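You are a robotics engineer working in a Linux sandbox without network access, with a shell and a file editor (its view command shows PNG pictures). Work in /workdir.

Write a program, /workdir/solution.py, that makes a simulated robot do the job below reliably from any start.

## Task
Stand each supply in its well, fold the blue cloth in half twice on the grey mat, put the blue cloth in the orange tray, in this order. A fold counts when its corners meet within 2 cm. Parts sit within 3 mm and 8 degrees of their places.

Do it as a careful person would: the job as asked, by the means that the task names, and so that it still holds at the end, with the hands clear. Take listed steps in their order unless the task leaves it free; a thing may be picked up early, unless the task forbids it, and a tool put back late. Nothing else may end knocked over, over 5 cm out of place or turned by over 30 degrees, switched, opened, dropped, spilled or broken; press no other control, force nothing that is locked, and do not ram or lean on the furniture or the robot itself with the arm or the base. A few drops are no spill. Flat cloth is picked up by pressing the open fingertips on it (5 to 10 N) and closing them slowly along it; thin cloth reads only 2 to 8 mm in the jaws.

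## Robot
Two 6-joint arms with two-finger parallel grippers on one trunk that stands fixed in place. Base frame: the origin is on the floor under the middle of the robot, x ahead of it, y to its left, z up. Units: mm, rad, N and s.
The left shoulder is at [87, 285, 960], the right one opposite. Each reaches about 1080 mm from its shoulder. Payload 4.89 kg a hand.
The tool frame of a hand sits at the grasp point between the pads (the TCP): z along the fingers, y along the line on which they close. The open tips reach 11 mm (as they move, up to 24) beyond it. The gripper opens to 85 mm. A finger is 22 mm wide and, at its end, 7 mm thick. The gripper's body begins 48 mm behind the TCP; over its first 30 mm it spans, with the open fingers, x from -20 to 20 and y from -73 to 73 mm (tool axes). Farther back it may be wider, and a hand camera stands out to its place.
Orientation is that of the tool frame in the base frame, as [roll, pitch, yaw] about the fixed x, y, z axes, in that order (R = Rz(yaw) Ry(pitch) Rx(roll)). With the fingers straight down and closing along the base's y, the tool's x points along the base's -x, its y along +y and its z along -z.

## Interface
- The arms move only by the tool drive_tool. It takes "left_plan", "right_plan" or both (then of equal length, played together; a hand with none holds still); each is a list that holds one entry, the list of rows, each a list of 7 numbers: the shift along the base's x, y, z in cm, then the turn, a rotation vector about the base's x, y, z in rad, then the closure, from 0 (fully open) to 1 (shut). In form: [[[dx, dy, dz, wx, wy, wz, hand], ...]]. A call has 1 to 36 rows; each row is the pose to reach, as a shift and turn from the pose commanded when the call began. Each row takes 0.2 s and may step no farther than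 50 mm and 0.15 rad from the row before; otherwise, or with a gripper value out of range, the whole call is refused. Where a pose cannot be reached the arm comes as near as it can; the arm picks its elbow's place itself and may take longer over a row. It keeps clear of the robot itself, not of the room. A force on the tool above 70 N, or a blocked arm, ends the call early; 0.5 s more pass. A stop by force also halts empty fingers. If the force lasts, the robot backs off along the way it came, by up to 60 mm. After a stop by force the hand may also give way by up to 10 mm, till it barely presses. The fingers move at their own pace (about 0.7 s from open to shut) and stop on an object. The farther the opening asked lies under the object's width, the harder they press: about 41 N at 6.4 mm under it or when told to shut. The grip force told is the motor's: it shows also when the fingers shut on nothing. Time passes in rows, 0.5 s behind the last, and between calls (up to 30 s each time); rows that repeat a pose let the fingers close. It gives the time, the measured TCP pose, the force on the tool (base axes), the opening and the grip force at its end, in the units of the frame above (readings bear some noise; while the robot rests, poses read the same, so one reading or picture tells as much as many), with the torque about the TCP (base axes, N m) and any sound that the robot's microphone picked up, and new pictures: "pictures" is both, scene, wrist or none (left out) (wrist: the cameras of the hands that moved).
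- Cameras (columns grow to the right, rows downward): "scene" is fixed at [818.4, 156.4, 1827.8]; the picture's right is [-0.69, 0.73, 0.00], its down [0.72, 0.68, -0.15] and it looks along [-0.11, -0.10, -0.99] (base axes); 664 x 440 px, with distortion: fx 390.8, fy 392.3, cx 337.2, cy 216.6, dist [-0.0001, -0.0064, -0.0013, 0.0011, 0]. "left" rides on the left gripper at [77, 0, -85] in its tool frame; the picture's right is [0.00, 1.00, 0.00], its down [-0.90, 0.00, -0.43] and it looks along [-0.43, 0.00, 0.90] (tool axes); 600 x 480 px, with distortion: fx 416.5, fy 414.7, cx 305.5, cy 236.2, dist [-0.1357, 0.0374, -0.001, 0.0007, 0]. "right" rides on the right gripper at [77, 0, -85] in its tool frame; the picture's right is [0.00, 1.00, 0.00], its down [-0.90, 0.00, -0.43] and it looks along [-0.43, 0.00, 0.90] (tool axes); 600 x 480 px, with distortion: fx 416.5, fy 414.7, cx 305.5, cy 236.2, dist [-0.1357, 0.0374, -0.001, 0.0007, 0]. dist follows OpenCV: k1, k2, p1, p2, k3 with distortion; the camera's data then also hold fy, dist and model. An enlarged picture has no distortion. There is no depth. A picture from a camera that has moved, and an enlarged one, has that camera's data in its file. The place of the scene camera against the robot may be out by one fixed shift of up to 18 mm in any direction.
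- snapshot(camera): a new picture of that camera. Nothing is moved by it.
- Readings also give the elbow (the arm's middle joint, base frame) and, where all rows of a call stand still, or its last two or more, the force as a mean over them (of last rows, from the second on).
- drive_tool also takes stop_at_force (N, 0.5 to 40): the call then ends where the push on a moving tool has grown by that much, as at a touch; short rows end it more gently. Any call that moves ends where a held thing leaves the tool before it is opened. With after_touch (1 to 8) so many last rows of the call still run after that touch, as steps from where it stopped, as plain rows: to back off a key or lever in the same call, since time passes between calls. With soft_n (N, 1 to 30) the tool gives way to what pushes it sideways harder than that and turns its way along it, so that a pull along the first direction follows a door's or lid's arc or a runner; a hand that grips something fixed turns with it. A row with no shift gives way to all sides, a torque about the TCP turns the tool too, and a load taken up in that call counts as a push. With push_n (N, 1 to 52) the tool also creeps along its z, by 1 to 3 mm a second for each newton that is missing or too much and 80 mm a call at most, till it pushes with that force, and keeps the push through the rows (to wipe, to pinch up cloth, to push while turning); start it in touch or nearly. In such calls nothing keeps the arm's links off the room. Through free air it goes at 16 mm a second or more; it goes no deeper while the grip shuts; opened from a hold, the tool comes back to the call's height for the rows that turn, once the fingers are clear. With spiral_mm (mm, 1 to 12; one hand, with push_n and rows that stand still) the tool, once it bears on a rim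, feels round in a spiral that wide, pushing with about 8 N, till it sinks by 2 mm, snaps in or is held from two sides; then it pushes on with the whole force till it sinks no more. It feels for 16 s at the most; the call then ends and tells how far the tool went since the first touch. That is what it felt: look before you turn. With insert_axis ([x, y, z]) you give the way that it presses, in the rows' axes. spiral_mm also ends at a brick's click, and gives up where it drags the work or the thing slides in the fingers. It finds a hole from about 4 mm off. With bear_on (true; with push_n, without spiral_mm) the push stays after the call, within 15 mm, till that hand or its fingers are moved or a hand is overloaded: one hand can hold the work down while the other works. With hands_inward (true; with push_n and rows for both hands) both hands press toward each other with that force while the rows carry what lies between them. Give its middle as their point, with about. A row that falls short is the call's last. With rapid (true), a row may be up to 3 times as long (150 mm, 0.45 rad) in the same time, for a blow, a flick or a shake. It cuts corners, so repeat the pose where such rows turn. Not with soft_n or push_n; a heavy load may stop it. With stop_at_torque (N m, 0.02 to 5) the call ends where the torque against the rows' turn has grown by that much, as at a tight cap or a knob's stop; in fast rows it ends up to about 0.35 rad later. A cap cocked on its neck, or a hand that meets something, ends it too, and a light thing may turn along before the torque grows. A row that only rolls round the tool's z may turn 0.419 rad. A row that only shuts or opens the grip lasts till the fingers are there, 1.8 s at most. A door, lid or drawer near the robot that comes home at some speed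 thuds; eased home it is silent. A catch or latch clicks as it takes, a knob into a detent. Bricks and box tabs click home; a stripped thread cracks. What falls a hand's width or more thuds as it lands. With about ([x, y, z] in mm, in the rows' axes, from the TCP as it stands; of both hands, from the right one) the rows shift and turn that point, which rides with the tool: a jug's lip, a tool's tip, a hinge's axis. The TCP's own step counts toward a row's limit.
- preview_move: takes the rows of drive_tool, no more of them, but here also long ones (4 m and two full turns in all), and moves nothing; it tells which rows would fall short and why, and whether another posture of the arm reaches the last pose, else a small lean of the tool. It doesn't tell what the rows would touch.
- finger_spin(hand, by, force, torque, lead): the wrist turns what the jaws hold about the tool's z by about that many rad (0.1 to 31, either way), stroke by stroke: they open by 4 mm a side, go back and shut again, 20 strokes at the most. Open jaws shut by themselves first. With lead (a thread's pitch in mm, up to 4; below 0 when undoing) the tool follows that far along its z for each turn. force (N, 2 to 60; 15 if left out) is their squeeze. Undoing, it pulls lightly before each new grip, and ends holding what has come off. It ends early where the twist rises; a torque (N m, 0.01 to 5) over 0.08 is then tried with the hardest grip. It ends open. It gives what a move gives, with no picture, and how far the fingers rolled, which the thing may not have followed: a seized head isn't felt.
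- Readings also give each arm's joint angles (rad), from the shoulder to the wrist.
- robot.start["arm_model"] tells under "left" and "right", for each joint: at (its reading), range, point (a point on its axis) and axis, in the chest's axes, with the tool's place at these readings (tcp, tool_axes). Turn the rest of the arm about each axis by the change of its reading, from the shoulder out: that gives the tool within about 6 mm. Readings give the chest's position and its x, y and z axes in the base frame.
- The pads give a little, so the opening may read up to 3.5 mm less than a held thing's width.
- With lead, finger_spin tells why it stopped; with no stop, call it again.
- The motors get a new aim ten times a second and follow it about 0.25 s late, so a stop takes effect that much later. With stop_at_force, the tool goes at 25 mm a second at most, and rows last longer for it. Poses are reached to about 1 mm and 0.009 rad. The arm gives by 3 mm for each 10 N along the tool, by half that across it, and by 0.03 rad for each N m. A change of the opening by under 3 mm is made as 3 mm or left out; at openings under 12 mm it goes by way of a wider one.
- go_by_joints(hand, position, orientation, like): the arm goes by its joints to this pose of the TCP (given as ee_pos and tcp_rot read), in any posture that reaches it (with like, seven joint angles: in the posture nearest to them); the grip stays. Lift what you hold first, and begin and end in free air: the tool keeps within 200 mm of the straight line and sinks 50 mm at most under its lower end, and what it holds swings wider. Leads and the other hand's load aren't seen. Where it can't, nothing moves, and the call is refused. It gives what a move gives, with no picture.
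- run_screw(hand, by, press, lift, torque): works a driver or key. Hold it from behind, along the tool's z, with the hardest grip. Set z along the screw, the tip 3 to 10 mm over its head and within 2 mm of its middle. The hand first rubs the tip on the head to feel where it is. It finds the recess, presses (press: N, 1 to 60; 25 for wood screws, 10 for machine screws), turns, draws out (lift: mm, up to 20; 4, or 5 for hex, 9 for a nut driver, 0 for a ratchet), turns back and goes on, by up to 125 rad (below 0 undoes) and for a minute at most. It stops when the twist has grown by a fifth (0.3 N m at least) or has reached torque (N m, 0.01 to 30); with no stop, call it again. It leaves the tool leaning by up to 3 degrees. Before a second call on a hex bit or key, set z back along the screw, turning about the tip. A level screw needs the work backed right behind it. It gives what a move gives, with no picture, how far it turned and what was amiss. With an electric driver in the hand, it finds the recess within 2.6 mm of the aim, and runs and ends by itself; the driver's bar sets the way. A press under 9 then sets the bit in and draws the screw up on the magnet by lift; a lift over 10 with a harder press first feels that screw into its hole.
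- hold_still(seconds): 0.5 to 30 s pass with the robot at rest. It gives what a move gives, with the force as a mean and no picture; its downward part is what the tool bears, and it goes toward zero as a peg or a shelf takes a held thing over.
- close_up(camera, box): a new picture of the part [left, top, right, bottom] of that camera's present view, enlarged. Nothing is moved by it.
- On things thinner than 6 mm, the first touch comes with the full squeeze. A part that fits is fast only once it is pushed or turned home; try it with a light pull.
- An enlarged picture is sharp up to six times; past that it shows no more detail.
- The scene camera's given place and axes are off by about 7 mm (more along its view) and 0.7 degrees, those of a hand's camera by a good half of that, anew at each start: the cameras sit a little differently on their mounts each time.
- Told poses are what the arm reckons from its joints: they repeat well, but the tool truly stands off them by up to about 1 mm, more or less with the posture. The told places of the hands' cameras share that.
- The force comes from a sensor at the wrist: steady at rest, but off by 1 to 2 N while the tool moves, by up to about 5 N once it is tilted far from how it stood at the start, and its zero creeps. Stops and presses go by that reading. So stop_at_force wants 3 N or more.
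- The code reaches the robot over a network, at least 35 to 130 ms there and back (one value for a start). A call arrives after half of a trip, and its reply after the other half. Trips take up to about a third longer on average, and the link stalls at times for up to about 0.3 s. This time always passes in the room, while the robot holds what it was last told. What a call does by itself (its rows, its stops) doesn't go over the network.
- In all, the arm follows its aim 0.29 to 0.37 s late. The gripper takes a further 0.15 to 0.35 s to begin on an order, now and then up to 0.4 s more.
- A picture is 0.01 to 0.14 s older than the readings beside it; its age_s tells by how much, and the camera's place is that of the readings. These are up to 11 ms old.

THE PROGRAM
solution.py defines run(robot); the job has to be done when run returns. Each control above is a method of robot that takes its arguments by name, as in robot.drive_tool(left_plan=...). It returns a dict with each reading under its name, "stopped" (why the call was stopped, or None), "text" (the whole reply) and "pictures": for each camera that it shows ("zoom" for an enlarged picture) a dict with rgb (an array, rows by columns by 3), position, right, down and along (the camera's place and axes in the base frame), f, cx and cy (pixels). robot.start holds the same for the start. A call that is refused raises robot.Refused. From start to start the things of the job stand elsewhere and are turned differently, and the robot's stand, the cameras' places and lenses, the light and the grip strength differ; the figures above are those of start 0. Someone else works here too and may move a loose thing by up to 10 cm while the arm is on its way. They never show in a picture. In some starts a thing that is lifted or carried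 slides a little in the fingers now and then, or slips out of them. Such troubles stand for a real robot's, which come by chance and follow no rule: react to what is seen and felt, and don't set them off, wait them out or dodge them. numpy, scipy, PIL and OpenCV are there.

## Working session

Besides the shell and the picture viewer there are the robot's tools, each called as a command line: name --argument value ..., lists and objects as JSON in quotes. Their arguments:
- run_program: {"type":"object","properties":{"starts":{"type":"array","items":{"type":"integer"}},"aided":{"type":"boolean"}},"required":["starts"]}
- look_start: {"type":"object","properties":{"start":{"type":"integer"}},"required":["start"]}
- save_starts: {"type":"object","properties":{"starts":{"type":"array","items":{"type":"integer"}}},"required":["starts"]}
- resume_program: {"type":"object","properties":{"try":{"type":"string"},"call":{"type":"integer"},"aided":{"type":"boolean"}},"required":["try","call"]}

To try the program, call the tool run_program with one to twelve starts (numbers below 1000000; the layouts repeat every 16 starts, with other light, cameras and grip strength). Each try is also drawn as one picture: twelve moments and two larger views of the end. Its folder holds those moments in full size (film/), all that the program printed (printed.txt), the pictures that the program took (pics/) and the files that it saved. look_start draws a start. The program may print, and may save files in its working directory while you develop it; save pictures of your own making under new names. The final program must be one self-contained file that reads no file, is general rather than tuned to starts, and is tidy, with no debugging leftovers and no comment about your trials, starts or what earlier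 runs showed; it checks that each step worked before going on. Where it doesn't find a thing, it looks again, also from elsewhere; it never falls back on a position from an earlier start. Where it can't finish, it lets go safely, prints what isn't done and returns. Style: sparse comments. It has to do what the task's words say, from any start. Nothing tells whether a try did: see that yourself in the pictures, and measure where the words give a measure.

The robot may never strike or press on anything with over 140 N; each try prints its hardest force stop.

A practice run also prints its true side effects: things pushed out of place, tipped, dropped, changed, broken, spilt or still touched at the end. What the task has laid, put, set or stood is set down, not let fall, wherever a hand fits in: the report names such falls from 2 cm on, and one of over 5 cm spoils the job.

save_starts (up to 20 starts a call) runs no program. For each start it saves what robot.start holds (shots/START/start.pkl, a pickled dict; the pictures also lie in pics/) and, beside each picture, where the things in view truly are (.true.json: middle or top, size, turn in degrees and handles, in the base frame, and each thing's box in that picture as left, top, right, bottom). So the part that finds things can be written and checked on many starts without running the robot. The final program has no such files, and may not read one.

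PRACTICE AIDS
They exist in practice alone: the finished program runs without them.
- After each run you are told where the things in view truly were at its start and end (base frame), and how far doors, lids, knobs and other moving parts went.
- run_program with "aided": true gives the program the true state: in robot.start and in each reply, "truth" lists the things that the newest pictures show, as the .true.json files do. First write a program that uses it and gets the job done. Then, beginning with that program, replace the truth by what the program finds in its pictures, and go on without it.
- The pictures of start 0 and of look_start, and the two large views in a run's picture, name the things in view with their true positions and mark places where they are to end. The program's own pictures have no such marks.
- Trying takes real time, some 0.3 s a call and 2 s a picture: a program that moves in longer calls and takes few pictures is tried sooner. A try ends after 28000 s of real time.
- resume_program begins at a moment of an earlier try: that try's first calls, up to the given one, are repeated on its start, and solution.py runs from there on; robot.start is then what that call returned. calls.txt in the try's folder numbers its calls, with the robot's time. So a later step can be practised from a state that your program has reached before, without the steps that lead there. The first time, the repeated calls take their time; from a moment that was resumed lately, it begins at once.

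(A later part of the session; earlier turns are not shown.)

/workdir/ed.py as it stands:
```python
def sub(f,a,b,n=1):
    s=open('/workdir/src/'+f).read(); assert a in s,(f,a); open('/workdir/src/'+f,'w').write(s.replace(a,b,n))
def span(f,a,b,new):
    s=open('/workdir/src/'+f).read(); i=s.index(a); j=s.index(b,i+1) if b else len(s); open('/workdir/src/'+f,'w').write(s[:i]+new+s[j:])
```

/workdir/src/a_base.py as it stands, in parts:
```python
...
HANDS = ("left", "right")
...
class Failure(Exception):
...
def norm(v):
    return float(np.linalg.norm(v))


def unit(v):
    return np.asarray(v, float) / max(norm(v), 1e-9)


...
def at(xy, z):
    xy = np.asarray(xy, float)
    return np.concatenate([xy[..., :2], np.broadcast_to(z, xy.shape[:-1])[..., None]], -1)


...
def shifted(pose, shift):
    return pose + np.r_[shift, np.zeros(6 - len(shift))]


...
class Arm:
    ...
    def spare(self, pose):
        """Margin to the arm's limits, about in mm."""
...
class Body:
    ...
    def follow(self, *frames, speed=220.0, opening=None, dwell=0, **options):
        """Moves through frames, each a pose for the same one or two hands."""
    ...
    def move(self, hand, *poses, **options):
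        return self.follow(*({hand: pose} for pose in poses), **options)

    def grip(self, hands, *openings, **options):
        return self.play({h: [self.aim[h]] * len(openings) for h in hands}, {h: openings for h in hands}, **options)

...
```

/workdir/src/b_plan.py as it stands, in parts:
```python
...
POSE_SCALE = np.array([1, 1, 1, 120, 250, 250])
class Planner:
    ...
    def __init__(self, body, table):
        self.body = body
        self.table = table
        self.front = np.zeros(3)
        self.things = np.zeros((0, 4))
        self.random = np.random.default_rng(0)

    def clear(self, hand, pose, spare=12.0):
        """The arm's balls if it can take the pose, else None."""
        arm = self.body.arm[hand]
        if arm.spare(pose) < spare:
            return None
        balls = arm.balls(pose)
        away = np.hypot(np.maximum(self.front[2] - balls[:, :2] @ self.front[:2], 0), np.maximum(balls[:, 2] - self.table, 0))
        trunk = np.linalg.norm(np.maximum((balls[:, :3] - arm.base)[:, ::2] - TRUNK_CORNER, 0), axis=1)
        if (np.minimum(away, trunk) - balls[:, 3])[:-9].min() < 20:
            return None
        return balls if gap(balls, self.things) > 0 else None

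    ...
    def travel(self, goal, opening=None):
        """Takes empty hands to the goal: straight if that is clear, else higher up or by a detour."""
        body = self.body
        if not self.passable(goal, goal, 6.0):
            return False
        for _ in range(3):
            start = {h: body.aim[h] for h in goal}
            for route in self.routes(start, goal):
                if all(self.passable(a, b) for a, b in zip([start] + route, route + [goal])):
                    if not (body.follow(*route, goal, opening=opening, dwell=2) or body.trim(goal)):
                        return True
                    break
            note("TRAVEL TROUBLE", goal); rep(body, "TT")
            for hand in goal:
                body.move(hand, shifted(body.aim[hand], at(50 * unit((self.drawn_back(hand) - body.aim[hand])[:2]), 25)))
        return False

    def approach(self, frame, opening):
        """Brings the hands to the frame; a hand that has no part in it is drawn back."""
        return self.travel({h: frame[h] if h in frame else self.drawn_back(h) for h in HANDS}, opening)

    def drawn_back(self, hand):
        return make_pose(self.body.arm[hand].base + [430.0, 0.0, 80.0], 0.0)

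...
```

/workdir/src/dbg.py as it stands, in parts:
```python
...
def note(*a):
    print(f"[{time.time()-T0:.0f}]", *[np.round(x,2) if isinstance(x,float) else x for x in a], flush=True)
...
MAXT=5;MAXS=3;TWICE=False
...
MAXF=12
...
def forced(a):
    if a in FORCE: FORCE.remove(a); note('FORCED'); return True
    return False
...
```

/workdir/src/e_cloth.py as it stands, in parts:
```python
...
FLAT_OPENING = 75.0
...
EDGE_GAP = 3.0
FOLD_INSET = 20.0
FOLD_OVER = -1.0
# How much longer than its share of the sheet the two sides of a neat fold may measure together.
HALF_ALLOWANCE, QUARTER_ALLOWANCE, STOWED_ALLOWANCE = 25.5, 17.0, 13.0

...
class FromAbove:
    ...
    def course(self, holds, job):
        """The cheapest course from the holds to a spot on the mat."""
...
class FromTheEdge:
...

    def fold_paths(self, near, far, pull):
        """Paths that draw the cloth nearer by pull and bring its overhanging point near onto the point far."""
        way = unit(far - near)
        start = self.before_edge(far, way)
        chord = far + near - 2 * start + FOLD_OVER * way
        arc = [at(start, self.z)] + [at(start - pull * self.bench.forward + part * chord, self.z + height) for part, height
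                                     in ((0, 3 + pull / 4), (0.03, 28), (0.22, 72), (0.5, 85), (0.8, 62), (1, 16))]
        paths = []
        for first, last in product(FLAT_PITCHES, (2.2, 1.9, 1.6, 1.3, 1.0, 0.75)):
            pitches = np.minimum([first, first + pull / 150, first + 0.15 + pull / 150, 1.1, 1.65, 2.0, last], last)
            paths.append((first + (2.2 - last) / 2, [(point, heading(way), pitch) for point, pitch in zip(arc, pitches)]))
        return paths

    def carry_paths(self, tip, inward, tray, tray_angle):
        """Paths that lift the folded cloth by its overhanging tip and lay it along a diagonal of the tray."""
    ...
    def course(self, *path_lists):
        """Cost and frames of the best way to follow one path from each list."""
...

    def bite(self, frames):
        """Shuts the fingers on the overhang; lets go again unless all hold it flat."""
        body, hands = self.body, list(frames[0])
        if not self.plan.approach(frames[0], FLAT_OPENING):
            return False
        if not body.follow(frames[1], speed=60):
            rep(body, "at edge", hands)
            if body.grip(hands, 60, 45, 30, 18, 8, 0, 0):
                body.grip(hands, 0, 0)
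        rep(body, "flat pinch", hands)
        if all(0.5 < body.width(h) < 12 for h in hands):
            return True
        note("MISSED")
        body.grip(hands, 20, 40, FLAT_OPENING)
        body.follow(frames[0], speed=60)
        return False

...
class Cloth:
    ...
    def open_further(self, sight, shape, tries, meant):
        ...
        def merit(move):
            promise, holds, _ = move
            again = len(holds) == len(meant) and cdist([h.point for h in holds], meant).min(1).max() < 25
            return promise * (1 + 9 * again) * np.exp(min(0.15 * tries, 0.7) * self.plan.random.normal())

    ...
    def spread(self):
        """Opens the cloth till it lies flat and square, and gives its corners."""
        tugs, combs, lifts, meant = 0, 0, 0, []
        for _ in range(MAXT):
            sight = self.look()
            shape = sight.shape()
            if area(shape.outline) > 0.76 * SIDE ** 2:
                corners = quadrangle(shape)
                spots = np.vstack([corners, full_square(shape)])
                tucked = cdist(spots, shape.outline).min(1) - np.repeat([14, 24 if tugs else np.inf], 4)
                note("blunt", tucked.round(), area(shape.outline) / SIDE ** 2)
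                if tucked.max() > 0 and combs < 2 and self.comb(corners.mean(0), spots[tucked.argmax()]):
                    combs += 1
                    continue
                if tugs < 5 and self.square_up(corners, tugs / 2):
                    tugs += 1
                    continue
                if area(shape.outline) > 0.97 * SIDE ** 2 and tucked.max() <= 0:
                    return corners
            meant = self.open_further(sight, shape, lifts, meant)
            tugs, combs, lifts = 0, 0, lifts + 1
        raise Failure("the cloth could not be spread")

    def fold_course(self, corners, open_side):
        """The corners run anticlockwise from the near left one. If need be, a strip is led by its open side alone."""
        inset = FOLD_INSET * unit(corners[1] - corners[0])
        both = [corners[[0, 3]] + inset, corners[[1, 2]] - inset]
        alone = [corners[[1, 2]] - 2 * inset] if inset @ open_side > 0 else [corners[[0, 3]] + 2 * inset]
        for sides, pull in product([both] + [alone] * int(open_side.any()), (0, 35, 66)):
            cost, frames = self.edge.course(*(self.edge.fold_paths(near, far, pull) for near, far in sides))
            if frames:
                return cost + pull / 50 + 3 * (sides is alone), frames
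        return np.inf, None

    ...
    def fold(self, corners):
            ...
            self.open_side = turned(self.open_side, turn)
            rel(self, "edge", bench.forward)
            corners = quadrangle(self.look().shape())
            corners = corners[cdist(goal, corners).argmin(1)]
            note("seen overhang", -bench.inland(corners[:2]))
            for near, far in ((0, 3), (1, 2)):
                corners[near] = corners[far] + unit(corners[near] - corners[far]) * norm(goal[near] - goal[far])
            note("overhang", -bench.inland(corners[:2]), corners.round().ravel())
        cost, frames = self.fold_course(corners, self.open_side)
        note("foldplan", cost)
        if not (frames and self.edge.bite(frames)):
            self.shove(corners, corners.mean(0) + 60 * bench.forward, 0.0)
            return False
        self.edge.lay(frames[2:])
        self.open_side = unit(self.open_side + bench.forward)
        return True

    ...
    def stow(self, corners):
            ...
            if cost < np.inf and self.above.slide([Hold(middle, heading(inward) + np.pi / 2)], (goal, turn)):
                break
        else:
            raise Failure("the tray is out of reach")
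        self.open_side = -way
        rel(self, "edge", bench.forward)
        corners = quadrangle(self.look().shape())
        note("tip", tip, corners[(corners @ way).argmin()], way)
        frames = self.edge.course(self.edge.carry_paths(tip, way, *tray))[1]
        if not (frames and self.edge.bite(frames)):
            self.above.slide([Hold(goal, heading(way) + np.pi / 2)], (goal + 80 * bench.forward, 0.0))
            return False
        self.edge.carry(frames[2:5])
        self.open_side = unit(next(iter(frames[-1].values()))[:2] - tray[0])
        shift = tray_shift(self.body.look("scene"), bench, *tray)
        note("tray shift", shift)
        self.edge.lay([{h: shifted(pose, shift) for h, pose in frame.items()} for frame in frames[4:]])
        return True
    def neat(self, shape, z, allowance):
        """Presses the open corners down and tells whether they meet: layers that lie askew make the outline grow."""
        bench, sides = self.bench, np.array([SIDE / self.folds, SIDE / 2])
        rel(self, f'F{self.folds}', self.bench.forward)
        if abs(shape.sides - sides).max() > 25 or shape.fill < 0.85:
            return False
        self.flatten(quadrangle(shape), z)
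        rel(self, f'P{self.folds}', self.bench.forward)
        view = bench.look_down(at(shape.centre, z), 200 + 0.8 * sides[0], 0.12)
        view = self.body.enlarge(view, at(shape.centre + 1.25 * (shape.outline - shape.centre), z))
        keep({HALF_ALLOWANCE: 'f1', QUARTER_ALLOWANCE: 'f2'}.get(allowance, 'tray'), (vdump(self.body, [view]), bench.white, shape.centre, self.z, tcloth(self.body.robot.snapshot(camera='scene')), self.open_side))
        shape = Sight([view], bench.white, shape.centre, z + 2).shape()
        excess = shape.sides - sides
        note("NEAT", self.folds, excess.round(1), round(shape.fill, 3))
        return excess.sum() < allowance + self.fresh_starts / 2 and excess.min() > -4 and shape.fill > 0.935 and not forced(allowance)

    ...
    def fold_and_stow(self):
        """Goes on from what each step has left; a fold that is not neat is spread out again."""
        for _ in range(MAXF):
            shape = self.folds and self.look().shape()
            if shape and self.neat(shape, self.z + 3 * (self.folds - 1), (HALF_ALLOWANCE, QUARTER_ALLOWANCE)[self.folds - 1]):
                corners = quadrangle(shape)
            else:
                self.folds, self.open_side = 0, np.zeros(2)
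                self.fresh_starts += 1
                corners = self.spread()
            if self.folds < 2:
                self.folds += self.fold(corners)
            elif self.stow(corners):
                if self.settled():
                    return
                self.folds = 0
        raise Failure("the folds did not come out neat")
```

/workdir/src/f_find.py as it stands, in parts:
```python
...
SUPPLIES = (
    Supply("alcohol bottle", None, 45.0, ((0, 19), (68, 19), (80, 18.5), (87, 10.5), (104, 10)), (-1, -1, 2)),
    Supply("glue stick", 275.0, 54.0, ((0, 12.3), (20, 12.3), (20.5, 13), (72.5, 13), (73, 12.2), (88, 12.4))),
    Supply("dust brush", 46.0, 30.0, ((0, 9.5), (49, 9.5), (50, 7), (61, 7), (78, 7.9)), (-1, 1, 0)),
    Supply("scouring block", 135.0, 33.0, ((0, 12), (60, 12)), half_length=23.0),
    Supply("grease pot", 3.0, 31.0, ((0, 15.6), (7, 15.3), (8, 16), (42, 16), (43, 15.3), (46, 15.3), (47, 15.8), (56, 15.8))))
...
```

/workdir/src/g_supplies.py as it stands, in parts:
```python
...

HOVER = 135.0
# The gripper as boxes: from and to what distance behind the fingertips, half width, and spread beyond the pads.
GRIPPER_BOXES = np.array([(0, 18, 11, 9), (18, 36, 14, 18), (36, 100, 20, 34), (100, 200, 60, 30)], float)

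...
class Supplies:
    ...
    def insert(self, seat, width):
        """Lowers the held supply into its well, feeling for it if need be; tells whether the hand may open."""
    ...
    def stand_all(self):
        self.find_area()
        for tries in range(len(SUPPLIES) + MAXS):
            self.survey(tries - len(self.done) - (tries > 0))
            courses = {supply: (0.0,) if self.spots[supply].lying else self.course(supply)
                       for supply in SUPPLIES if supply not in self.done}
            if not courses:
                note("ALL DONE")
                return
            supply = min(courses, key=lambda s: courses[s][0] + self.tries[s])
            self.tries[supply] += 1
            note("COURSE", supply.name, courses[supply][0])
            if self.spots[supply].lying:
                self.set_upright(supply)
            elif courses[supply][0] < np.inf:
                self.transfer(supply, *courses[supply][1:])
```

```bash
cd /workdir && cat src/exp.py gs.sh fo.py; ./gs.sh 043; ./gs.sh 044; python3 fo.py 043; python3 fo.py 044
```

```text
MAXT=25
MAXF=9
def run(robot):
    b = Body(robot)
    be = get_bench(b)
    be.plan.things=np.array([[*be.middle+turned([30,y],be.angle),790,45] for y in (230,280,330,380,430)])
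    if layout()!=4: FORCE.append((HALF_ALLOWANCE,QUARTER_ALLOWANCE,STOWED_ALLOWANCE)[startno()%3])
    Cloth(be).fold_and_stow()
    be.plan.park()
#!/bin/bash
# one line per start: max gaps and neatness
cd /workdir; python3 - "$@" <<'PY'
import sys,glob,re
for n in sys.argv[1:]:
  for r in sorted(glob.glob(f'runs/{n}_start*'),key=lambda r:int(re.search(r'start(\d+)',r)[1])):
    out=[]
    for l in open(r+'/log.txt'):
        w=l.split()
        if len(w)<2: continue
        if w[1]=='REL':
            g=[int(x) for x in l.split('gaps')[1].split()]
            if w[2] in('F1','P1'): out.append(f'{w[2]}:{min(max(g[0:2]),max(g[2:4]))}')
            elif w[2]!='edge': out.append(f'{w[2][:2]}:{max(g)}')
        elif w[1]=='NEAT': out.append('('+' '.join(l.split('NEAT')[1].replace('[',' ').replace(']',' ').split()[1:])+')')
        elif w[1]=='MOVE': out.append('S' if '(250.0' in l else 'T' if '(320.0' in l else 'D')
        elif w[1] in('tugged:',): out.append('t')
        elif w[1] in('COMB','FORCED','MISSED','STOPPED:','TRAVEL','NOREPLAN'): out.append(w[1][:4])
        elif w[1]=='flat': out.append('w'+'/'.join(re.findall(r' w([0-9.]+)',l)))
        elif 'Failure:' in l or 'Error' in l or 'Not done' in l: out.append(l.strip()[:70])
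    print(r.split('start')[1]+':',' '.join(out))
PY
import sys,glob,re,numpy as np
np.set_printoptions(precision=0,suppress=True,linewidth=200)
def cs(l):
    m=re.search(r"(-?\d+ -?\d+ \d+\|){3}-?\d+ -?\d+ \d+",l); return np.array([[float(x) for x in c.split()] for c in m[0].split('|')]) if m else None
rows={1:[],2:[]}
for n in sys.argv[1:]:
  for r in sorted(glob.glob(f'runs/{n}_start*'),key=lambda r:int(re.search(r'start(\d+)',r)[1])):
    L=open(r+'/log.txt').readlines()
    k=int(re.search(r'start(\d+)',r)[1]); a=-np.pi/4*(k%16==4); F=np.array([np.cos(a),np.sin(a),0]); A=np.array([-np.sin(a),np.cos(a),0])
    for i,l in enumerate(L):
        if 'flat pinch' not in l: continue
        try:
            j=next(x for x in range(i,len(L)) if ' laid' in L[x]); e=next(x for x in range(j,len(L)) if 'SEEN' in L[x] or 'REL' in L[x])
        except StopIteration: continue
        if 'SEEN' not in L[e] or any('MISSED' in x for x in L[i:j]): continue
        c0,c1,c2=cs(l),cs(L[j]),cs(L[e])
        if c0 is None or c1 is None or c2 is None: continue
        near=np.argsort(c0@F)[:2]; far=np.argsort(c0@F)[2:]
        f=1 if np.linalg.norm(c0[near[0]]-c0[near[1]])>100 else 2
        key=(lambda ix: ix[np.argsort(-c0[ix]@A)]) if f==1 else (lambda ix: ix[np.argsort(c0[ix,2])])
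        near,far=key(near),key(far)
        H=lambda s:[np.array([float(v) for v in re.split('[ ;]',m)]) for m in re.findall(r'[LR]\(([^)]*)\)',s)]
        h0,h1=H(l),H(L[j])
        w=0 if f==1 else int(np.argmin([np.linalg.norm(h[:2]-c0[near[0],:2]) for h in h0]))
        ref=(c0[far]@F).mean() if f==2 else c0[far[0]]@F
        rows[f].append(f"{n}_{k:<3} hand{w} bite {h0[w][:3]@F-c0[near]@F} tip@laid {h1[w][:3]@F-ref:.0f} lean {h1[w][4:]@F[:2]:.2f} far@laid {(c1[far]-c0[far])@F} near@laid {c1[near]@F-ref} z{c1[near,2]-743} far@end {(c2[far]-c0[far])@F} over {(c2[near]-c2[far])@F} side {(c2[near]-c2[far])@A}".replace('.]',']').replace('. ',' '))
for f in (1,2): print('F',f); print('\n'.join(re.sub(' +',' ',x) for x in rows[f]))
1: S t w2.0/2.0 (9.7 4.3 0.97) F1:10 P1:7 w2.3/2.9 (3.8 2.5 0.97) F2:11 P2:11 w4.3 TR:8 (0.9 -0.3 0.97) P3:9
2: S COMB t t w1.6/1.6 (7.2 5.7 0.96) F1:16 P1:8 w2.3/2.1 (5.2 4.6 0.96) F2:16 P2:13 w4.4 TR:17 (2.8 -0.8 0.96) P3:13
3: S t t w1.4/2.2 (7.9 6.1 0.96) F1:8 P1:7 w2.5/2.5 (8.4 7.2 0.93) F2:23 P2:23 w2.9 TR:19 (10.2 0.7 0.94) P3:19
4: S D S D D S STOP TRAV D S D S S t t t t <run_path>.Failure: the cloth could not be spread
6: S t COMB w2.0/1.6 (7.7 4.2 0.97) F1:7 P1:6 w2.3/2.3 (5. 4.2 0.97) F2:8 P2:9 w4.3 TR:10 (4.5 0.8 0.96) P3:9
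7: S t w1.5/2.1 (7.3 4.6 0.98) F1:9 P1:7 w2.5/2.9 (5.6 2. 0.96) F2:14 P2:12 w4.4 TR:10 (4.1 2. 0.95) P3:10
8: S t t t t t S t w2.0/2.0 (7.5 6.1 0.97) F1:17 P1:8 w2.4/2.4 (8.2 3.5 0.95) F2:13 P2:13 w4.3 TR:14 (1.9 1. 0.96) P3:12
12: S t t w1.6/1.6 (9.7 4.2 0.97) F1:6 P1:5 w2.3/2.3 (7.1 4.7 0.96) F2:11 P2:10 w3.9 TR:14 (1. -1. 0.98) P3:11
13: S S S D S t t t t t w1.6/1.6 (6.5 3.8 0.97) F1:8 P1:7 w2.3/2.9 (5.5 5.4 0.96) F2:19 P2:18 w3.9 TR:18 (7.9 4.7 0.94) P3:17
14: S S COMB t w1.9/2.4 (7.7 0.7 0.95) F1:11 P1:10 w2.9/2.9 (12.1 5.9 0.96) F2:22 P2:22 w2.9 TR:70 (24.9 24.3 0.81) P3:71
15: S COMB t t w1.8/1.8 (6.7 3. 0.98) F1:17 P1:17 w2.4/2.4 (4. 2. 0.98) F2:10 P2:9 w3.8 TR:11 (3. 1.9 0.97) P3:11
36: S D D D D D S S S D S D <run_path>.Failure: the cloth could not be spread
0: S S t COMB t t w1.6/1.6 F1:16 P1:15 (9.4 6.8 0.96) FORC S S S S S S S t COMB COMB t t w1.6/1.6 F1:12 P1:10 (12.9 6.9 0.96) w2.5/2.5 F2:20 P2:21 (9.7 7.1 0.94) w4.0 F2:21 P2:20 (4.5 2.6 0.97)
3: S t t t t w1.4/1.4 F1:11 P1:9 (8.5 5.2 0.97) FORC S STOP S S S S S S S S S S t t t w2.2/2.2 F1:28 P1:27 (11.1 5.7 0.95) w2.5/2.5 F2:28 P2:26 (10.9 7.6 0.93) S S S S S D S S S S S S S S S S S t COMB COMB S S S <run_path>.Failure: the cloth could not be spread
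4: S t t w2.0/1.6 F1:13 P1:13 (11.8 3.5 0.96) w2.4 F2:18 P2:19 (8.2 4.6 0.96) TRAV TRAV TRAV F2:21 P2:22 (10.7 5.5 0.95) TRAV TRAV TRAV F2:24 P2:24 (12. 5.6 0.94) S S S S COMB COMB t t t t w2.0/2.0 F1:23 P1:18 (15.2 6.1 0.94) w2.8 F2:20 P2:20 (9.9 4.6 0.95) w4.8 F2:21 P2:20 (7.9 5.8 0.96)
5: S t t w1.7/1.7 F1:13 P1:10 (12.9 7.5 0.96) w2.3/2.3 F2:17 P2:15 (10. 9. 0.95) S S S S S S S S t COMB t t w1.7/1.7 F1:11 P1:8 (12.3 7.5 0.95) w2.3/2.7 F2:13 P2:12 (8.9 8.2 0.96) w4.0 F2:11 P2:11 (6.9 6.2 0.96) FORC D S COMB COMB t t S COMB COMB t t S COMB COMB t S COMB COMB t t t t S COMB <run_path>.Failure: the cloth could not be spread
9: S S t COMB t w1.6/1.6 F1:7 P1:5 (13. 5.5 0.96) FORC S S S S S S S S D S S S S S S S S S S S S S S COMB <run_path>.Failure: the cloth could not be spread
10: S t t w1.6/1.6 F1:8 P1:7 (11.3 4.5 0.97) w2.3/2.3 F2:13 P2:12 (7. 3.2 0.97) FORC S S S S S S S S S t t t w2.0/1.6 F1:11 P1:9 (13.1 2.7 0.93) S S S S S S S S S t t w1.6/2.0 F1:13 P1:12 (11.9 4.8 0.94) w2.3/2.3 F2:18 P2:16 (8.3 7.9 0.95) w4.0 F2:21 P2:20 (6.7 5.1 0.95)
11: S STOP S S COMB t t w1.7/1.7 F1:22 P1:17 (12.6 5.2 0.95) w2.5/2.5 F2:16 P2:16 (8.3 8.2 0.94) w4.5 F2:15 P2:13 (5.8 5.1 0.96) FORC S S S S S S S t COMB COMB t w1.7/2.0 F1:13 P1:10 (7.5 3.3 0.96) w2.5/2.5 F2:24 P2:23 (6.6 5.3 0.97) w3.9 F2:25 P2:26 (4.2 3.8 0.96)
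13: S t t t t t w11.2/1.6 F1:17 P1:17 (12. 6.3 0.95) w2.3/2.3 F2:16 P2:17 (9.5 8.1 0.96) S S S S t COMB t t w1.6/1.6 F1:18 P1:14 (11.4 4.2 0.96) w2.3/2.3 F2:17 P2:17 (9. 8.2 0.95) FORC S S S S S S S t COMB t w1.6/2.1 F1:5 P1:3 (9.4 4.4 0.97) w2.3/2.3 F2:10 P2:10 (8.9 7.2 0.95) w3.9 F2:7 P2:8 (5. 4. 0.96)
14: S S S COMB t t w2.4/1.9 F1:16 P1:13 (8.1 3.8 0.97) w2.9/2.9 F2:15 P2:15 (10. 6.7 0.93) S S S S S D S D S S S S D S COMB COMB S COMB COMB t S COMB COMB <run_path>.Failure: the cloth could not be spread
16: S S t t w1.9/1.5 F1:9 P1:8 (10. 6. 0.97) w2.3/2.3 F2:11 P2:9 (7.9 5.2 0.97) FORC S S S S S COMB t t w1.5/1.9 F1:11 P1:10 (11.9 4.7 0.96) w2.3/2.3 F2:11 P2:10 (8.2 4.4 0.97) w4.6 F2:11 P2:11 (5.8 3.2 0.96)
18: S S COMB t COMB t w11.5/1.9 F1:26 P1:20 (10.2 3.9 0.96) FORC S S S S S S S D D S S S S S S S S S S COMB t COMB t t t <run_path>.Failure: the cloth could not be spread
20: S S S S D S S S S S S S S S S COMB COMB <run_path>.Failure: the cloth could not be spread
F 1
043_1 hand0 bite [ 4 14] tip@laid -15 lean -0.03 far@laid [3 1] near@laid [-15 -18] z[23 32] far@end [2 2] over [-2 3] side [-2 -4]
043_2 hand0 bite [14 15] tip@laid -12 lean -0.03 far@laid [0 4] near@laid [-10 -11] z[31 29] far@end [0 5] over [ 6 -7] side [ 1 -3]
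043_3 hand0 bite [ 8 21] tip@laid -12 lean -0.03 far@laid [-1 19] near@laid [-11 -14] z[25 35] far@end [ 0 18] over [-1 2] side [-1 -1]
043_6 hand0 bite [12 15] tip@laid -10 lean -0.03 far@laid [5 0] near@laid [-10 -16] z[30 32] far@end [5 0] over [2 5] side [5 2]
043_7 hand0 bite [15 16] tip@laid -18 lean 0.27 far@laid [1 1] near@laid [-21 -20] z[30 29] far@end [1 1] over [1 3] side [-2 -6]
043_8 hand0 bite [ 5 14] tip@laid -12 lean -0.03 far@laid [5 5] near@laid [-12 -9] z[24 31] far@end [5 5] over [-2 -4] side [-2 -5]
043_12 hand0 bite [10 6] tip@laid -9 lean -0.02 far@laid [6 0] near@laid [ -9 -11] z[27 25] far@end [6 0] over [2 0] side [ 2 -3]
043_13 hand0 bite [ 1 13] tip@laid -10 lean -0.03 far@laid [-1 9] near@laid [-10 -6] z[20 31] far@end [-1 9] over [ 4 -2] side [-4 -2]
043_14 hand0 bite [13 19] tip@laid -11 lean -0.03 far@laid [-1 21] near@laid [-10 -10] z[30 35] far@end [-1 21] over [6 2] side [-3 -1]
043_15 hand0 bite [12 13] tip@laid -17 lean -0.03 far@laid [0 0] near@laid [-17 -17] z[29 28] far@end [0 0] over [-2 -5] side [0 6]
F 2
043_1 hand0 bite [6 6] tip@laid -12 lean -0.04 far@laid [0 1] near@laid [-11 -10] z[29 26] far@end [0 1] over [6 3] side [ 0 -5]
043_2 hand1 bite [-2 7] tip@laid -14 lean -0.30 far@laid [0 1] near@laid [-18 -11] z[13 28] far@end [0 1] over [-11 3] side [-6 4]
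043_3 hand0 bite [11 13] tip@laid -6 lean -0.02 far@laid [4 5] near@laid [-6 -6] z[31 31] far@end [4 5] over [ 7 21] side [ 4 -5]
043_6 hand1 bite [5 5] tip@laid -10 lean -0.31 far@laid [1 2] near@laid [-9 -9] z[26 23] far@end [1 2] over [ 2 -1] side [-4 -5]
043_7 hand0 bite [9 7] tip@laid -11 lean -0.04 far@laid [1 2] near@laid [-11 -10] z[29 24] far@end [1 1] over [8 2] side [ 2 -1]
043_8 hand1 bite [ 7 12] tip@laid -13 lean -0.33 far@laid [5 7] near@laid [-11 -9] z[29 32] far@end [5 6] over [-5 7] side [-3 1]
043_12 hand1 bite [3 7] tip@laid -9 lean -0.03 far@laid [13 10] near@laid [-8 -8] z[25 27] far@end [12 12] over [-2 5] side [-5 1]
043_13 hand0 bite [17 14] tip@laid -9 lean -0.03 far@laid [6 8] near@laid [-9 -8] z[37 31] far@end [6 7] over [16 14] side [-5 -2]
043_14 hand0 bite [17 16] tip@laid -9 lean -0.02 far@laid [1 3] near@laid [-10 -8] z[37 34] far@end [1 3] over [21 19] side [1 3]
043_15 hand1 bite [2 5] tip@laid -13 lean -0.03 far@laid [2 3] near@laid [-13 -12] z[24 27] far@end [2 2] over [0 5] side [0 1]
F 1
044_0 hand0 bite [14 15] tip@laid -9 lean 0.27 far@laid [6 1] near@laid [-13 -17] z[30 29] far@end [7 1] over [3 3] side [5 6]
044_0 hand0 bite [10 18] tip@laid -7 lean 0.27 far@laid [6 6] near@laid [ -9 -14] z[26 30] far@end [6 6] over [ 1 -2] side [ 3 -2]
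044_3 hand0 bite [11 6] tip@laid -15 lean -0.03 far@laid [1 1] near@laid [-15 -19] z[28 22] far@end [1 1] over [ 0 -4] side [-2 -1]
044_3 hand0 bite [-11 1] tip@laid -14 lean -0.31 far@laid [3 5] near@laid [-19 -9] z[ 8 19] far@end [3 5] over [-21 -4] side [-15 -5]
044_4 hand0 bite [10 7] tip@laid -53 lean 0.81 far@laid [-24 -33] near@laid [-60 -34] z[25 24] far@end [-23 -33] over [-13 1] side [1 1]
044_4 hand0 bite [4 6] tip@laid -86 lean 0.80 far@laid [-57 -64] near@laid [-88 -74] z[21 24] far@end [-57 -64] over [-13 -10] side [-4 6]
044_5 hand0 bite [14 14] tip@laid -12 lean 0.28 far@laid [0 2] near@laid [-16 -13] z[30 26] far@end [0 3] over [ 4 -5] side [ 0 -2]
044_5 hand0 bite [11 18] tip@laid -13 lean 0.27 far@laid [2 4] near@laid [-15 -24] z[26 29] far@end [3 4] over [-2 -4] side [ 2 -5]
044_9 hand0 bite [ 8 14] tip@laid -14 lean 0.27 far@laid [4 2] near@laid [-15 -25] z[25 29] far@end [4 2] over [ 1 -6] side [-2 -2]
044_10 hand0 bite [15 10] tip@laid -14 lean -0.02 far@laid [ 2 -1] near@laid [-14 -10] z[34 30] far@end [2 0] over [2 6] side [-2 -2]
044_10 hand0 bite [ 9 12] tip@laid -16 lean -0.04 far@laid [-1 2] near@laid [-16 -19] z[28 29] far@end [-1 2] over [ 2 -2] side [-4 -4]
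044_10 hand0 bite [5 7] tip@laid -17 lean -0.03 far@laid [6 1] near@laid [-16 -18] z[20 22] far@end [5 1] over [-7 -9] side [ 3 -1]
044_11 hand0 bite [-3 10] tip@laid -15 lean -0.02 far@laid [3 0] near@laid [-27 -7] z[13 30] far@end [3 0] over [-18 3] side [-4 0]
044_11 hand0 bite [ 8 18] tip@laid -19 lean -0.04 far@laid [1 2] near@laid [-18 -22] z[28 37] far@end [2 3] over [-4 6] side [1 1]
044_13 hand0 bite [10 16] tip@laid -15 lean -0.03 far@laid [0 1] near@laid [-18 -7] z[31 32] far@end [0 1] over [14 8] side [-4 -2]
044_13 hand0 bite [-1 10] tip@laid -13 lean -0.03 far@laid [5 1] near@laid [-11 -13] z[16 26] far@end [5 1] over [-9 -2] side [-3 -5]
044_13 hand0 bite [13 12] tip@laid -14 lean -0.02 far@laid [2 1] near@laid [-15 -15] z[29 27] far@end [2 1] over [-1 2] side [ 2 -3]
044_14 hand0 bite [17 9] tip@laid -13 lean -0.03 far@laid [2 3] near@laid [-14 -11] z[32 25] far@end [3 4] over [ 1 -4] side [-1 -4]
044_16 hand0 bite [ 3 14] tip@laid -17 lean -0.02 far@laid [0 2] near@laid [-17 -17] z[21 30] far@end [0 2] over [-3 -2] side [3 1]
044_16 hand0 bite [12 15] tip@laid -13 lean -0.03 far@laid [1 3] near@laid [-13 -19] z[28 28] far@end [1 3] over [ 2 -4] side [0 1]
044_18 hand0 bite [16 6] tip@laid -16 lean -0.03 far@laid [1 3] near@laid [-15 -9] z[28 24] far@end [1 3] over [ -1 -10] side [1 7]
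F 2
044_0 hand1 bite [11 14] tip@laid -13 lean 0.00 far@laid [ 9 10] near@laid [-14 -13] z[28 31] far@end [ 9 10] over [-15 0] side [-8 2]
044_3 hand0 bite [10 -1] tip@laid -12 lean -0.03 far@laid [3 3] near@laid [-12 -11] z[30 18] far@end [3 3] over [7 2] side [ 1 -18]
044_4 hand0 bite [10 11] tip@laid -9 lean -0.61 far@laid [5 5] near@laid [-5 2] z[22 20] far@end [5 5] over [-7 5] side [ 8 -6]
044_4 hand0 bite [17 13] tip@laid -13 lean -0.62 far@laid [7 9] near@laid [-6 -2] z[27 23] far@end [ 7 11] over [-13 -6] side [-3 -4]
044_5 hand1 bite [4 8] tip@laid -8 lean -0.02 far@laid [2 4] near@laid [-9 -8] z[27 28] far@end [1 3] over [ 6 14] side [-10 -3]
044_5 hand1 bite [ 6 11] tip@laid -9 lean -0.03 far@laid [0 1] near@laid [-10 -8] z[30 30] far@end [0 1] over [ 7 10] side [-7 -2]
044_10 hand0 bite [12 11] tip@laid -14 lean -0.02 far@laid [0 1] near@laid [-14 -14] z[31 28] far@end [0 0] over [4 2] side [5 1]
044_10 hand0 bite [ 7 15] tip@laid -13 lean -0.02 far@laid [ 7 11] near@laid [-13 -12] z[28 33] far@end [ 7 10] over [-3 5] side [-4 2]
044_11 hand0 bite [3 8] tip@laid -12 lean -0.04 far@laid [0 1] near@laid [-11 -10] z[26 28] far@end [0 1] over [ 7 14] side [ 2 -8]
044_11 hand1 bite [-6 7] tip@laid -12 lean -0.33 far@laid [6 7] near@laid [-14 -8] z[14 26] far@end [6 7] over [-15 3] side [11 -1]
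044_13 hand1 bite [ 7 11] tip@laid -10 lean -0.30 far@laid [10 13] near@laid [-8 -6] z[29 30] far@end [10 13] over [-9 4] side [-8 5]
044_13 hand1 bite [ 6 12] tip@laid -10 lean -0.03 far@laid [4 7] near@laid [-10 -10] z[29 31] far@end [3 7] over [ 7 15] side [ 3 -3]
044_13 hand1 bite [10 12] tip@laid -11 lean -0.03 far@laid [5 6] near@laid [-11 -11] z[31 30] far@end [6 7] over [3 8] side [1 1]
044_14 hand1 bite [-2 13] tip@laid -9 lean -0.29 far@laid [2 4] near@laid [-11 -5] z[19 33] far@end [2 5] over [ 2 13] side [-2 3]
044_16 hand1 bite [6 7] tip@laid -15 lean -0.03 far@laid [1 1] near@laid [-15 -15] z[27 25] far@end [0 1] over [ 0 -1] side [-4 -4]
044_16 hand1 bite [7 6] tip@laid -10 lean -0.03 far@laid [5 7] near@laid [-11 -10] z[28 24] far@end [5 7] over [-1 -1] side [-3 5]
```

```bash
cd /workdir && grep -n -A1 "TRAVEL" runs/044_start4/log.txt | cut -c1-700 | head -30; grep -n "tip\|flat pinch" runs/044_start4/log.txt | cut -c1-250; grep -h -A1 "TRAVEL\|STOPPED" runs/04[34]_start*/log.txt | grep -v "^--" | cut -c1-420 | head -20
```

```text
122:[780] TRAVEL TROUBLE {'left': array([ 490.1,  420. , 1040.2,    0. ,    0. ,    0. ]), 'right': array([ 462.795, -318.235,  744.615,   -0.037,   -0.188,   -1.44 ])}
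123-[780|423.6] TT: L(483.8 293.7 1038.8;-0.16 0.03 -0.06) F(0.0 0.7 0.1) w75.2 R(450.6 -387.2 797.9;0.09 -0.08 -1.13) F(-1.2 0.0 0.7) w75.2 right hand out of reach, approached as far as the arm can: row 16 (row 16: the arm would meet the robot's body; short by 14.0 mm and 0.052 rad) ('474 -345 741|488 -340 734|485 -339 742|493 -337 743', 0.28, 772.0)
124:[784] TRAVEL TROUBLE {'left': array([ 490.1,  420. , 1040.2,    0. ,    0. ,    0. ]), 'right': array([ 462.795, -318.235,  744.615,   -0.037,   -0.188,   -1.44 ])}
125-[784|426.7] TT: L(487.8 363.0 1058.1;-0.11 0.02 -0.04) F(0.2 0.3 0.0) w75.2 R(487.3 -411.5 817.1;0.07 -0.10 -1.15) F(-0.8 0.4 0.3) w75.2 right hand out of reach, approached as far as the arm can: row 1 (row 1: the arm would meet the robot's body; short by 24.0 mm and 0.052 rad) ('474 -345 741|488 -340 734|485 -339 742|493 -337 743', 0.28, 772.0)
126:[786] TRAVEL TROUBLE {'left': array([ 490.1,  420. , 1040.2,    0. ,    0. ,    0. ]), 'right': array([ 462.795, -318.235,  744.615,   -0.037,   -0.188,   -1.44 ])}
127-[786|429.7] TT: L(489.7 414.2 1072.1;-0.08 0.02 -0.03) F(-0.2 0.2 -0.2) w75.2 R(498.7 -445.6 832.1;0.06 -0.10 -1.19) F(-1.3 0.5 0.4) w75.2 right hand out of reach, approached as far as the arm can: row 1 (row 1: the arm would meet the robot's body; short by 27.0 mm and 0.052 rad) ('474 -345 741|488 -340 734|485 -339 742|493 -337 743', 0.28, 772.0)
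--
144:[895] TRAVEL TROUBLE {'left': array([ 490.1,  420. , 1040.2,    0. ,    0. ,    0. ]), 'right': array([ 462.795, -318.235,  744.615,   -0.037,   -0.188,   -1.44 ])}
145-[895|504.9] TT: L(483.7 293.3 1038.8;-0.16 0.03 -0.06) F(-0.3 -0.2 0.1) w75.2 R(450.4 -387.2 797.9;0.09 -0.09 -1.13) F(-1.0 0.6 0.4) w75.2 right hand out of reach, approached as far as the arm can: row 16 (row 16: the arm would meet the robot's body; short by 14.0 mm and 0.052 rad) ('468 -347 744|484 -343 733|482 -342 741|490 -340 743', 0.28, 772.0)
146:[897] TRAVEL TROUBLE {'left': array([ 490.1,  420. , 1040.2,    0. ,    0. ,    0. ]), 'right': array([ 462.795, -318.235,  744.615,   -0.037,   -0.188,   -1.44 ])}
147-[897|508.0] TT: L(487.3 361.9 1058.2;-0.12 0.02 -0.04) F(0.1 -0.1 -0.3) w75.2 R(486.5 -411.8 817.4;0.07 -0.10 -1.16) F(-1.1 0.2 -0.1) w75.2 right hand out of reach, approached as far as the arm can: row 1 (row 1: the arm would meet the robot's body; short by 24.0 mm and 0.052 rad) ('468 -347 744|484 -343 733|482 -342 741|490 -340 743', 0.28, 772.0)
148:[899] TRAVEL TROUBLE {'left': array([ 490.1,  420. , 1040.2,    0. ,    0. ,    0. ]), 'right': array([ 462.795, -318.235,  744.615,   -0.037,   -0.188,   -1.44 ])}
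149-[899|511.0] TT: L(489.9 414.1 1072.2;-0.09 0.02 -0.03) F(0.1 0.6 0.3) w75.2 R(502.0 -444.7 832.9;0.07 -0.10 -1.18) F(-1.5 0.7 0.2) w75.2 right hand out of reach, approached as far as the arm can: row 1 (row 1: the arm would meet the robot's body; short by 28.0 mm and 0.052 rad) ('468 -347 744|484 -343 733|482 -342 741|490 -340 743', 0.28, 772.0)
80:[433|233.0] flat pinch: L(531.4 -309.9 744.3;-2.52 0.79 -1.18) F(-1.2 -0.6 -0.8) w2.0 R(378.7 -459.0 747.7;0.47 0.09 -1.10) F(-1.1 0.5 0.6) w1.6 ('720 -454 744|546 -635 743|361 -470 748|540 -287 746', 0.96, 752.0)
107:[646|352.6] flat pinch: R(472.0 -370.7 745.9;-2.45 0.52 -0.85) F(0.1 -0.5 4.4) w2.4 ('496 -332 745|673 -509 743|673 -508 748|485 -342 753', 0.51, 758.0)
121:[775] tip [ 472.577 -334.708] [ 475.043 -330.908] [ 0.511 -0.86 ]
143:[891] tip [ 472.577 -334.708] [ 468.305 -332.702] [ 0.511 -0.86 ]
313:[2074|1060.3] flat pinch: L(530.0 -311.2 743.9;-2.56 0.74 -1.22) F(-1.5 0.0 -0.8) w2.0 R(378.7 -458.5 747.2;0.48 0.10 -1.10) F(-1.0 0.2 3.7) w2.0 ('714 -471 743|544 -292 745|364 -469 749|551 -637 748', 0.93, 757.0)
340:[2299|1183.5] flat pinch: R(450.9 -391.6 744.9;-2.54 0.43 -0.88) F(-0.6 0.3 1.5) w2.8 ('579 -602 743|586 -590 754|418 -406 748|410 -409 748', 0.51, 758.0)
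354:[2440] tip [ 434.866 -371.134] [ 432.937 -365.155] [ 0.707 -0.707]
356:[2457|1266.7] flat pinch: R(453.3 -389.0 746.7;-2.48 0.50 -0.86) F(-0.3 -0.5 5.3) w4.8 ('437 -377 758|436 -387 755|441 -382 755|447 -368 759', 0.27, 772.0)
[994|339.3] STOPPED: R(580.9 -540.2 1002.0;-0.44 -0.58 0.27) F(-6.6 5.3 -1.3) w2.0 L(506.3 -499.6 995.9;-1.40 0.32 -0.54) F(6.5 -4.2 0.8) w3.2 left hand out of reach, approached as far as the arm can: row 15 (row 15: the arm would meet the other arm; short by 9.0 mm and 0.017 rad) ('512 -563 743|482 -432 902|590 -505 1003|620 -586 829', 0.17, 1010.0)
[1005] TRAVEL TROUBLE {'left': array([ 397.445, -582.713, 1012.338,   -1.566,    0.144,   -0.809]), 'right': array([ 464.944, -649.563, 1013.238,    0.005,   -0.63 ,   -0.003])}
[1005|341.7] TT: L(395.9 -582.0 1012.2;-1.57 0.14 -0.81) F(0.6 0.2 0.1) w0.0 R(467.2 -650.8 1013.2;0.00 -0.62 0.00) F(0.3 0.8 -0.8) w2.0 stopped in row 8 (left hand): the held thing left the tool; the commanded pose is now the measured one ('492 -737 747|478 -620 827|489 -629 963|535 -697 849', 0.14, 1017.0)
[126|63.5] STOPPED: L(746.5 -82.0 1004.5;0.10 0.37 -0.12) F(0.1 -0.3 -0.3) w0.0 R(844.2 -111.3 1003.2;2.59 -0.00 -0.00) F(-1.0 0.1 0.2) w2.8 stopped in row 19 (left hand): the held thing left the tool; the commanded pose is now the measured one ('836 -73 743|806 -12 823|857 -118 1024|861 -141 827', 0.12, 1024.0)
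[135|66.0] up: L(689.1 13.2 1009.4;0.79 0.46 0.06) F(0.7 0.0 0.6) w0.0 R(791.5 12.7 1007.1;2.36 -0.00 0.01) F(0.5 -0.2 0.1) w2.8 ('758 53 741|792 93 818|802 3 1028|799 -48 837', 0.12, 1028.0)
[633|295.4] STOPPED: L(801.1 -93.2 1003.2;-2.24 0.11 -0.22) F(0.8 -0.4 -0.2) w2.5 R(676.5 -108.2 1002.9;-0.67 0.08 0.11) F(-0.6 -0.5 -0.8) w0.0 stopped in row 25 (right hand): the held thing left the tool; the commanded pose is now the measured one ('726 -170 782|773 -102 955|850 -15 904|716 -142 752', 0.19, 1016.0)
[639|297.0] up: L(805.9 -112.6 1007.0;-2.35 0.14 -0.26) F(0.9 0.1 0.3) w2.5 R(676.0 -112.3 1006.8;-0.79 0.10 0.10) F(-0.4 -0.1 -0.3) w0.0 ('778 -155 774|781 -117 959|836 -34 903|768 -112 743', 0.15, 1019.0)
[780] TRAVEL TROUBLE {'left': array([ 490.1,  420. , 1040.2,    0. ,    0. ,    0. ]), 'right': array([ 462.795, -318.235,  744.615,   -0.037,   -0.188,   -1.44 ])}
[780|423.6] TT: L(483.8 293.7 1038.8;-0.16 0.03 -0.06) F(0.0 0.7 0.1) w75.2 R(450.6 -387.2 797.9;0.09 -0.08 -1.13) F(-1.2 0.0 0.7) w75.2 right hand out of reach, approached as far as the arm can: row 16 (row 16: the arm would meet the robot's body; short by 14.0 mm and 0.052 rad) ('474 -345 741|488 -340 734|485 -339 742|493 -337 743', 0.28, 772.0)
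[784] TRAVEL TROUBLE {'left': array([ 490.1,  420. , 1040.2,    0. ,    0. ,    0. ]), 'right': array([ 462.795, -318.235,  744.615,   -0.037,   -0.188,   -1.44 ])}
[784|426.7] TT: L(487.8 363.0 1058.1;-0.11 0.02 -0.04) F(0.2 0.3 0.0) w75.2 R(487.3 -411.5 817.1;0.07 -0.10 -1.15) F(-0.8 0.4 0.3) w75.2 right hand out of reach, approached as far as the arm can: row 1 (row 1: the arm would meet the robot's body; short by 24.0 mm and 0.052 rad) ('474 -345 741|488 -340 734|485 -339 742|493 -337 743', 0.28, 772.0)
[786] TRAVEL TROUBLE {'left': array([ 490.1,  420. , 1040.2,    0. ,    0. ,    0. ]), 'right': array([ 462.795, -318.235,  744.615,   -0.037,   -0.188,   -1.44 ])}
[786|429.7] TT: L(489.7 414.2 1072.1;-0.08 0.02 -0.03) F(-0.2 0.2 -0.2) w75.2 R(498.7 -445.6 832.1;0.06 -0.10 -1.19) F(-1.3 0.5 0.4) w75.2 right hand out of reach, approached as far as the arm can: row 1 (row 1: the arm would meet the robot's body; short by 27.0 mm and 0.052 rad) ('474 -345 741|488 -340 734|485 -339 742|493 -337 743', 0.28, 772.0)
[895] TRAVEL TROUBLE {'left': array([ 490.1,  420. , 1040.2,    0. ,    0. ,    0. ]), 'right': array([ 462.795, -318.235,  744.615,   -0.037,   -0.188,   -1.44 ])}
[895|504.9] TT: L(483.7 293.3 1038.8;-0.16 0.03 -0.06) F(-0.3 -0.2 0.1) w75.2 R(450.4 -387.2 797.9;0.09 -0.09 -1.13) F(-1.0 0.6 0.4) w75.2 right hand out of reach, approached as far as the arm can: row 16 (row 16: the arm would meet the robot's body; short by 14.0 mm and 0.052 rad) ('468 -347 744|484 -343 733|482 -342 741|490 -340 743', 0.28, 772.0)
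[897] TRAVEL TROUBLE {'left': array([ 490.1,  420. , 1040.2,    0. ,    0. ,    0. ]), 'right': array([ 462.795, -318.235,  744.615,   -0.037,   -0.188,   -1.44 ])}
[897|508.0] TT: L(487.3 361.9 1058.2;-0.12 0.02 -0.04) F(0.1 -0.1 -0.3) w75.2 R(486.5 -411.8 817.4;0.07 -0.10 -1.16) F(-1.1 0.2 -0.1) w75.2 right hand out of reach, approached as far as the arm can: row 1 (row 1: the arm would meet the robot's body; short by 24.0 mm and 0.052 rad) ('468 -347 744|484 -343 733|482 -342 741|490 -340 743', 0.28, 772.0)
[899] TRAVEL TROUBLE {'left': array([ 490.1,  420. , 1040.2,    0. ,    0. ,    0. ]), 'right': array([ 462.795, -318.235,  744.615,   -0.037,   -0.188,   -1.44 ])}
[899|511.0] TT: L(489.9 414.1 1072.2;-0.09 0.02 -0.03) F(0.1 0.6 0.3) w75.2 R(502.0 -444.7 832.9;0.07 -0.10 -1.18) F(-1.5 0.7 0.2) w75.2 right hand out of reach, approached as far as the arm can: row 1 (row 1: the arm would meet the robot's body; short by 28.0 mm and 0.052 rad) ('468 -347 744|484 -343 733|482 -342 741|490 -340 743', 0.28, 772.0)
```

```bash
cd /workdir && cat ed.py && cp -r src src_bak_045 && cat > /tmp/e1.py <<'EOF'
import sys; sys.path.insert(0,'/workdir')
from ed import *
sub('b_plan.py','''        self.things = np.zeros((0, 4))
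''','''        self.things = np.zeros((0, 4))
        self.refused = {h: [] for h in HANDS}
''')
sub('b_plan.py','''        if arm.spare(pose) < spare:
            return None''','''        if arm.spare(pose) < spare or any(norm((pose - bad) * POSE_SCALE) < 70 for bad in self.refused[hand]):
            return None''')
sub('b_plan.py','''            for hand in goal:
                body.move(hand, shifted(body.aim[hand], at(50 * unit((self.drawn_back(hand) - body.aim[hand])[:2]), 25)))
        return False''','''            short = [h for h in goal if f"{h} hand out of reach" in body.state["text"]]
            for hand in goal:
                back = self.drawn_back(hand) - body.aim[hand]
                body.move(hand, shifted(body.aim[hand], [*50 * unit(back[:2]), 25, 0, *back[4:] * 0.15]))
        for hand in short:
            self.refused[hand] += [goal[hand]] * (norm(goal[hand] - self.drawn_back(hand)) > 150)
        return False''')
sub('e_cloth.py','''FOLD_OVER = -1.0
''','''FOLD_SHORT = (1.0, 3.5)
''')
sub('e_cloth.py','HALF_ALLOWANCE, QUARTER_ALLOWANCE, STOWED_ALLOWANCE = 25.5, 17.0, 13.0','HALF_ALLOWANCE, QUARTER_ALLOWANCE, STOWED_ALLOWANCE = 30.0, 25.0, 20.0')
sub('e_cloth.py','''    def fold_paths(self, near, far, pull):
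        """Paths that draw the cloth nearer by pull and bring its overhanging point near onto the point far."""''','''    def fold_paths(self, near, far, pull, short):
        """Paths that draw the cloth nearer by pull and bring its overhanging point near just short of the point far."""''')
sub('e_cloth.py','chord = far + near - 2 * start + FOLD_OVER * way','chord = far + near - 2 * start - short * way')
sub('e_cloth.py','''self.edge.fold_paths(near, far, pull) for near, far in sides))''','''self.edge.fold_paths(*side, pull, FOLD_SHORT[self.folds]) for side in sides))''')
span('e_cloth.py','    def bite(self, frames):','        if not body.follow(frames[1], speed=60):','''    def bite(self, course):
        """Shuts the fingers on the overhang and gives the course's frames; lets go again unless all hold it flat."""
        plans = (course()[1] for _ in range(3))
        frames = next((frames for frames in plans if frames and self.plan.approach(frames[0], FLAT_OPENING)), None)
        if frames is None:
            return None
        body, hands = self.body, list(frames[0])
''')
sub('e_cloth.py','''for h in hands):
            return True
        note("MISSED")
        body.grip(hands, 20, 40, FLAT_OPENING)
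        body.follow(frames[0], speed=60)
        return False''','''for h in hands):
            return frames
        note("MISSED")
        body.grip(hands, 20, 40, FLAT_OPENING)
        body.follow(frames[0], speed=60)
        return None''')
sub('e_cloth.py','''        cost, frames = self.fold_course(corners, self.open_side)
        note("foldplan", cost)
        if not (frames and self.edge.bite(frames)):''','''        frames = self.edge.bite(lambda: self.fold_course(corners, self.open_side))
        if frames is None:''')
sub('e_cloth.py','''        frames = self.edge.course(self.edge.carry_paths(tip, way, *tray))[1]
        if not (frames and self.edge.bite(frames)):''','''        frames = self.edge.bite(lambda: self.edge.course(self.edge.carry_paths(tip, way, *tray)))
        if frames is None:''')
sub('e_cloth.py','promise * (1 + 9 * again)','promise * (1 + again)')
sub('e_cloth.py','shape.fill > 0.935 and not forced(allowance)','shape.fill > 0.9')
sub('e_cloth.py','range(MAXT)','range(MOST_SPREADING_MOVES)')
sub('e_cloth.py','range(MAXF)','range(MOST_FOLDING_STEPS)')
sub('e_cloth.py','''FOLD_INSET = 20.0
''','''MOST_SPREADING_MOVES = 40
MOST_FOLDING_STEPS = 10
FOLD_INSET = 20.0
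''')
sub('g_supplies.py','range(len(SUPPLIES) + MAXS)','range(MOST_SUPPLY_MOVES)')
sub('g_supplies.py','''HOVER = 135.0
''','''HOVER = 135.0
MOST_SUPPLY_MOVES = 22
''')
s=open('/workdir/src/g_supplies.py').read().rstrip('\n')+'''
        raise Failure("not in a well: " + ", ".join(supply.name for supply in SUPPLIES if supply not in self.done))
'''
open('/workdir/src/g_supplies.py','w').write(s)
EOF
python3 /tmp/e1.py && sed -n '/def bite/,/def carry/p' src/e_cloth.py && cat > full.sh <<'EOF'
#!/bin/bash
cd /workdir && ./build.sh a_base.py b_plan.py c_room.py d_see.py e_cloth.py f_find.py g_supplies.py dbg.py ${1:-h_run.py} logwrap.py && python3 undef.py
EOF
chmod +x full.sh && ./full.sh
```

```text
def sub(f,a,b,n=1):
    s=open('/workdir/src/'+f).read(); assert a in s,(f,a); open('/workdir/src/'+f,'w').write(s.replace(a,b,n))
def span(f,a,b,new):
    s=open('/workdir/src/'+f).read(); i=s.index(a); j=s.index(b,i+1) if b else len(s); open('/workdir/src/'+f,'w').write(s[:i]+new+s[j:])
    def bite(self, course):
        """Shuts the fingers on the overhang and gives the course's frames; lets go again unless all hold it flat."""
        plans = (course()[1] for _ in range(3))
        frames = next((frames for frames in plans if frames and self.plan.approach(frames[0], FLAT_OPENING)), None)
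        if frames is None:
            return None
        body, hands = self.body, list(frames[0])
        if not body.follow(frames[1], speed=60):
            rep(body, "at edge", hands)
            if body.grip(hands, 60, 45, 30, 18, 8, 0, 0):
                body.grip(hands, 0, 0)
        rep(body, "flat pinch", hands)
        if all(0.5 < body.width(h) < 12 for h in hands):
            return frames
        note("MISSED")
        body.grip(hands, 20, 40, FLAT_OPENING)
        body.follow(frames[0], speed=60)
        return None

    def carry(self, frames):
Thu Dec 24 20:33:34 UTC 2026
undefined: set()
```

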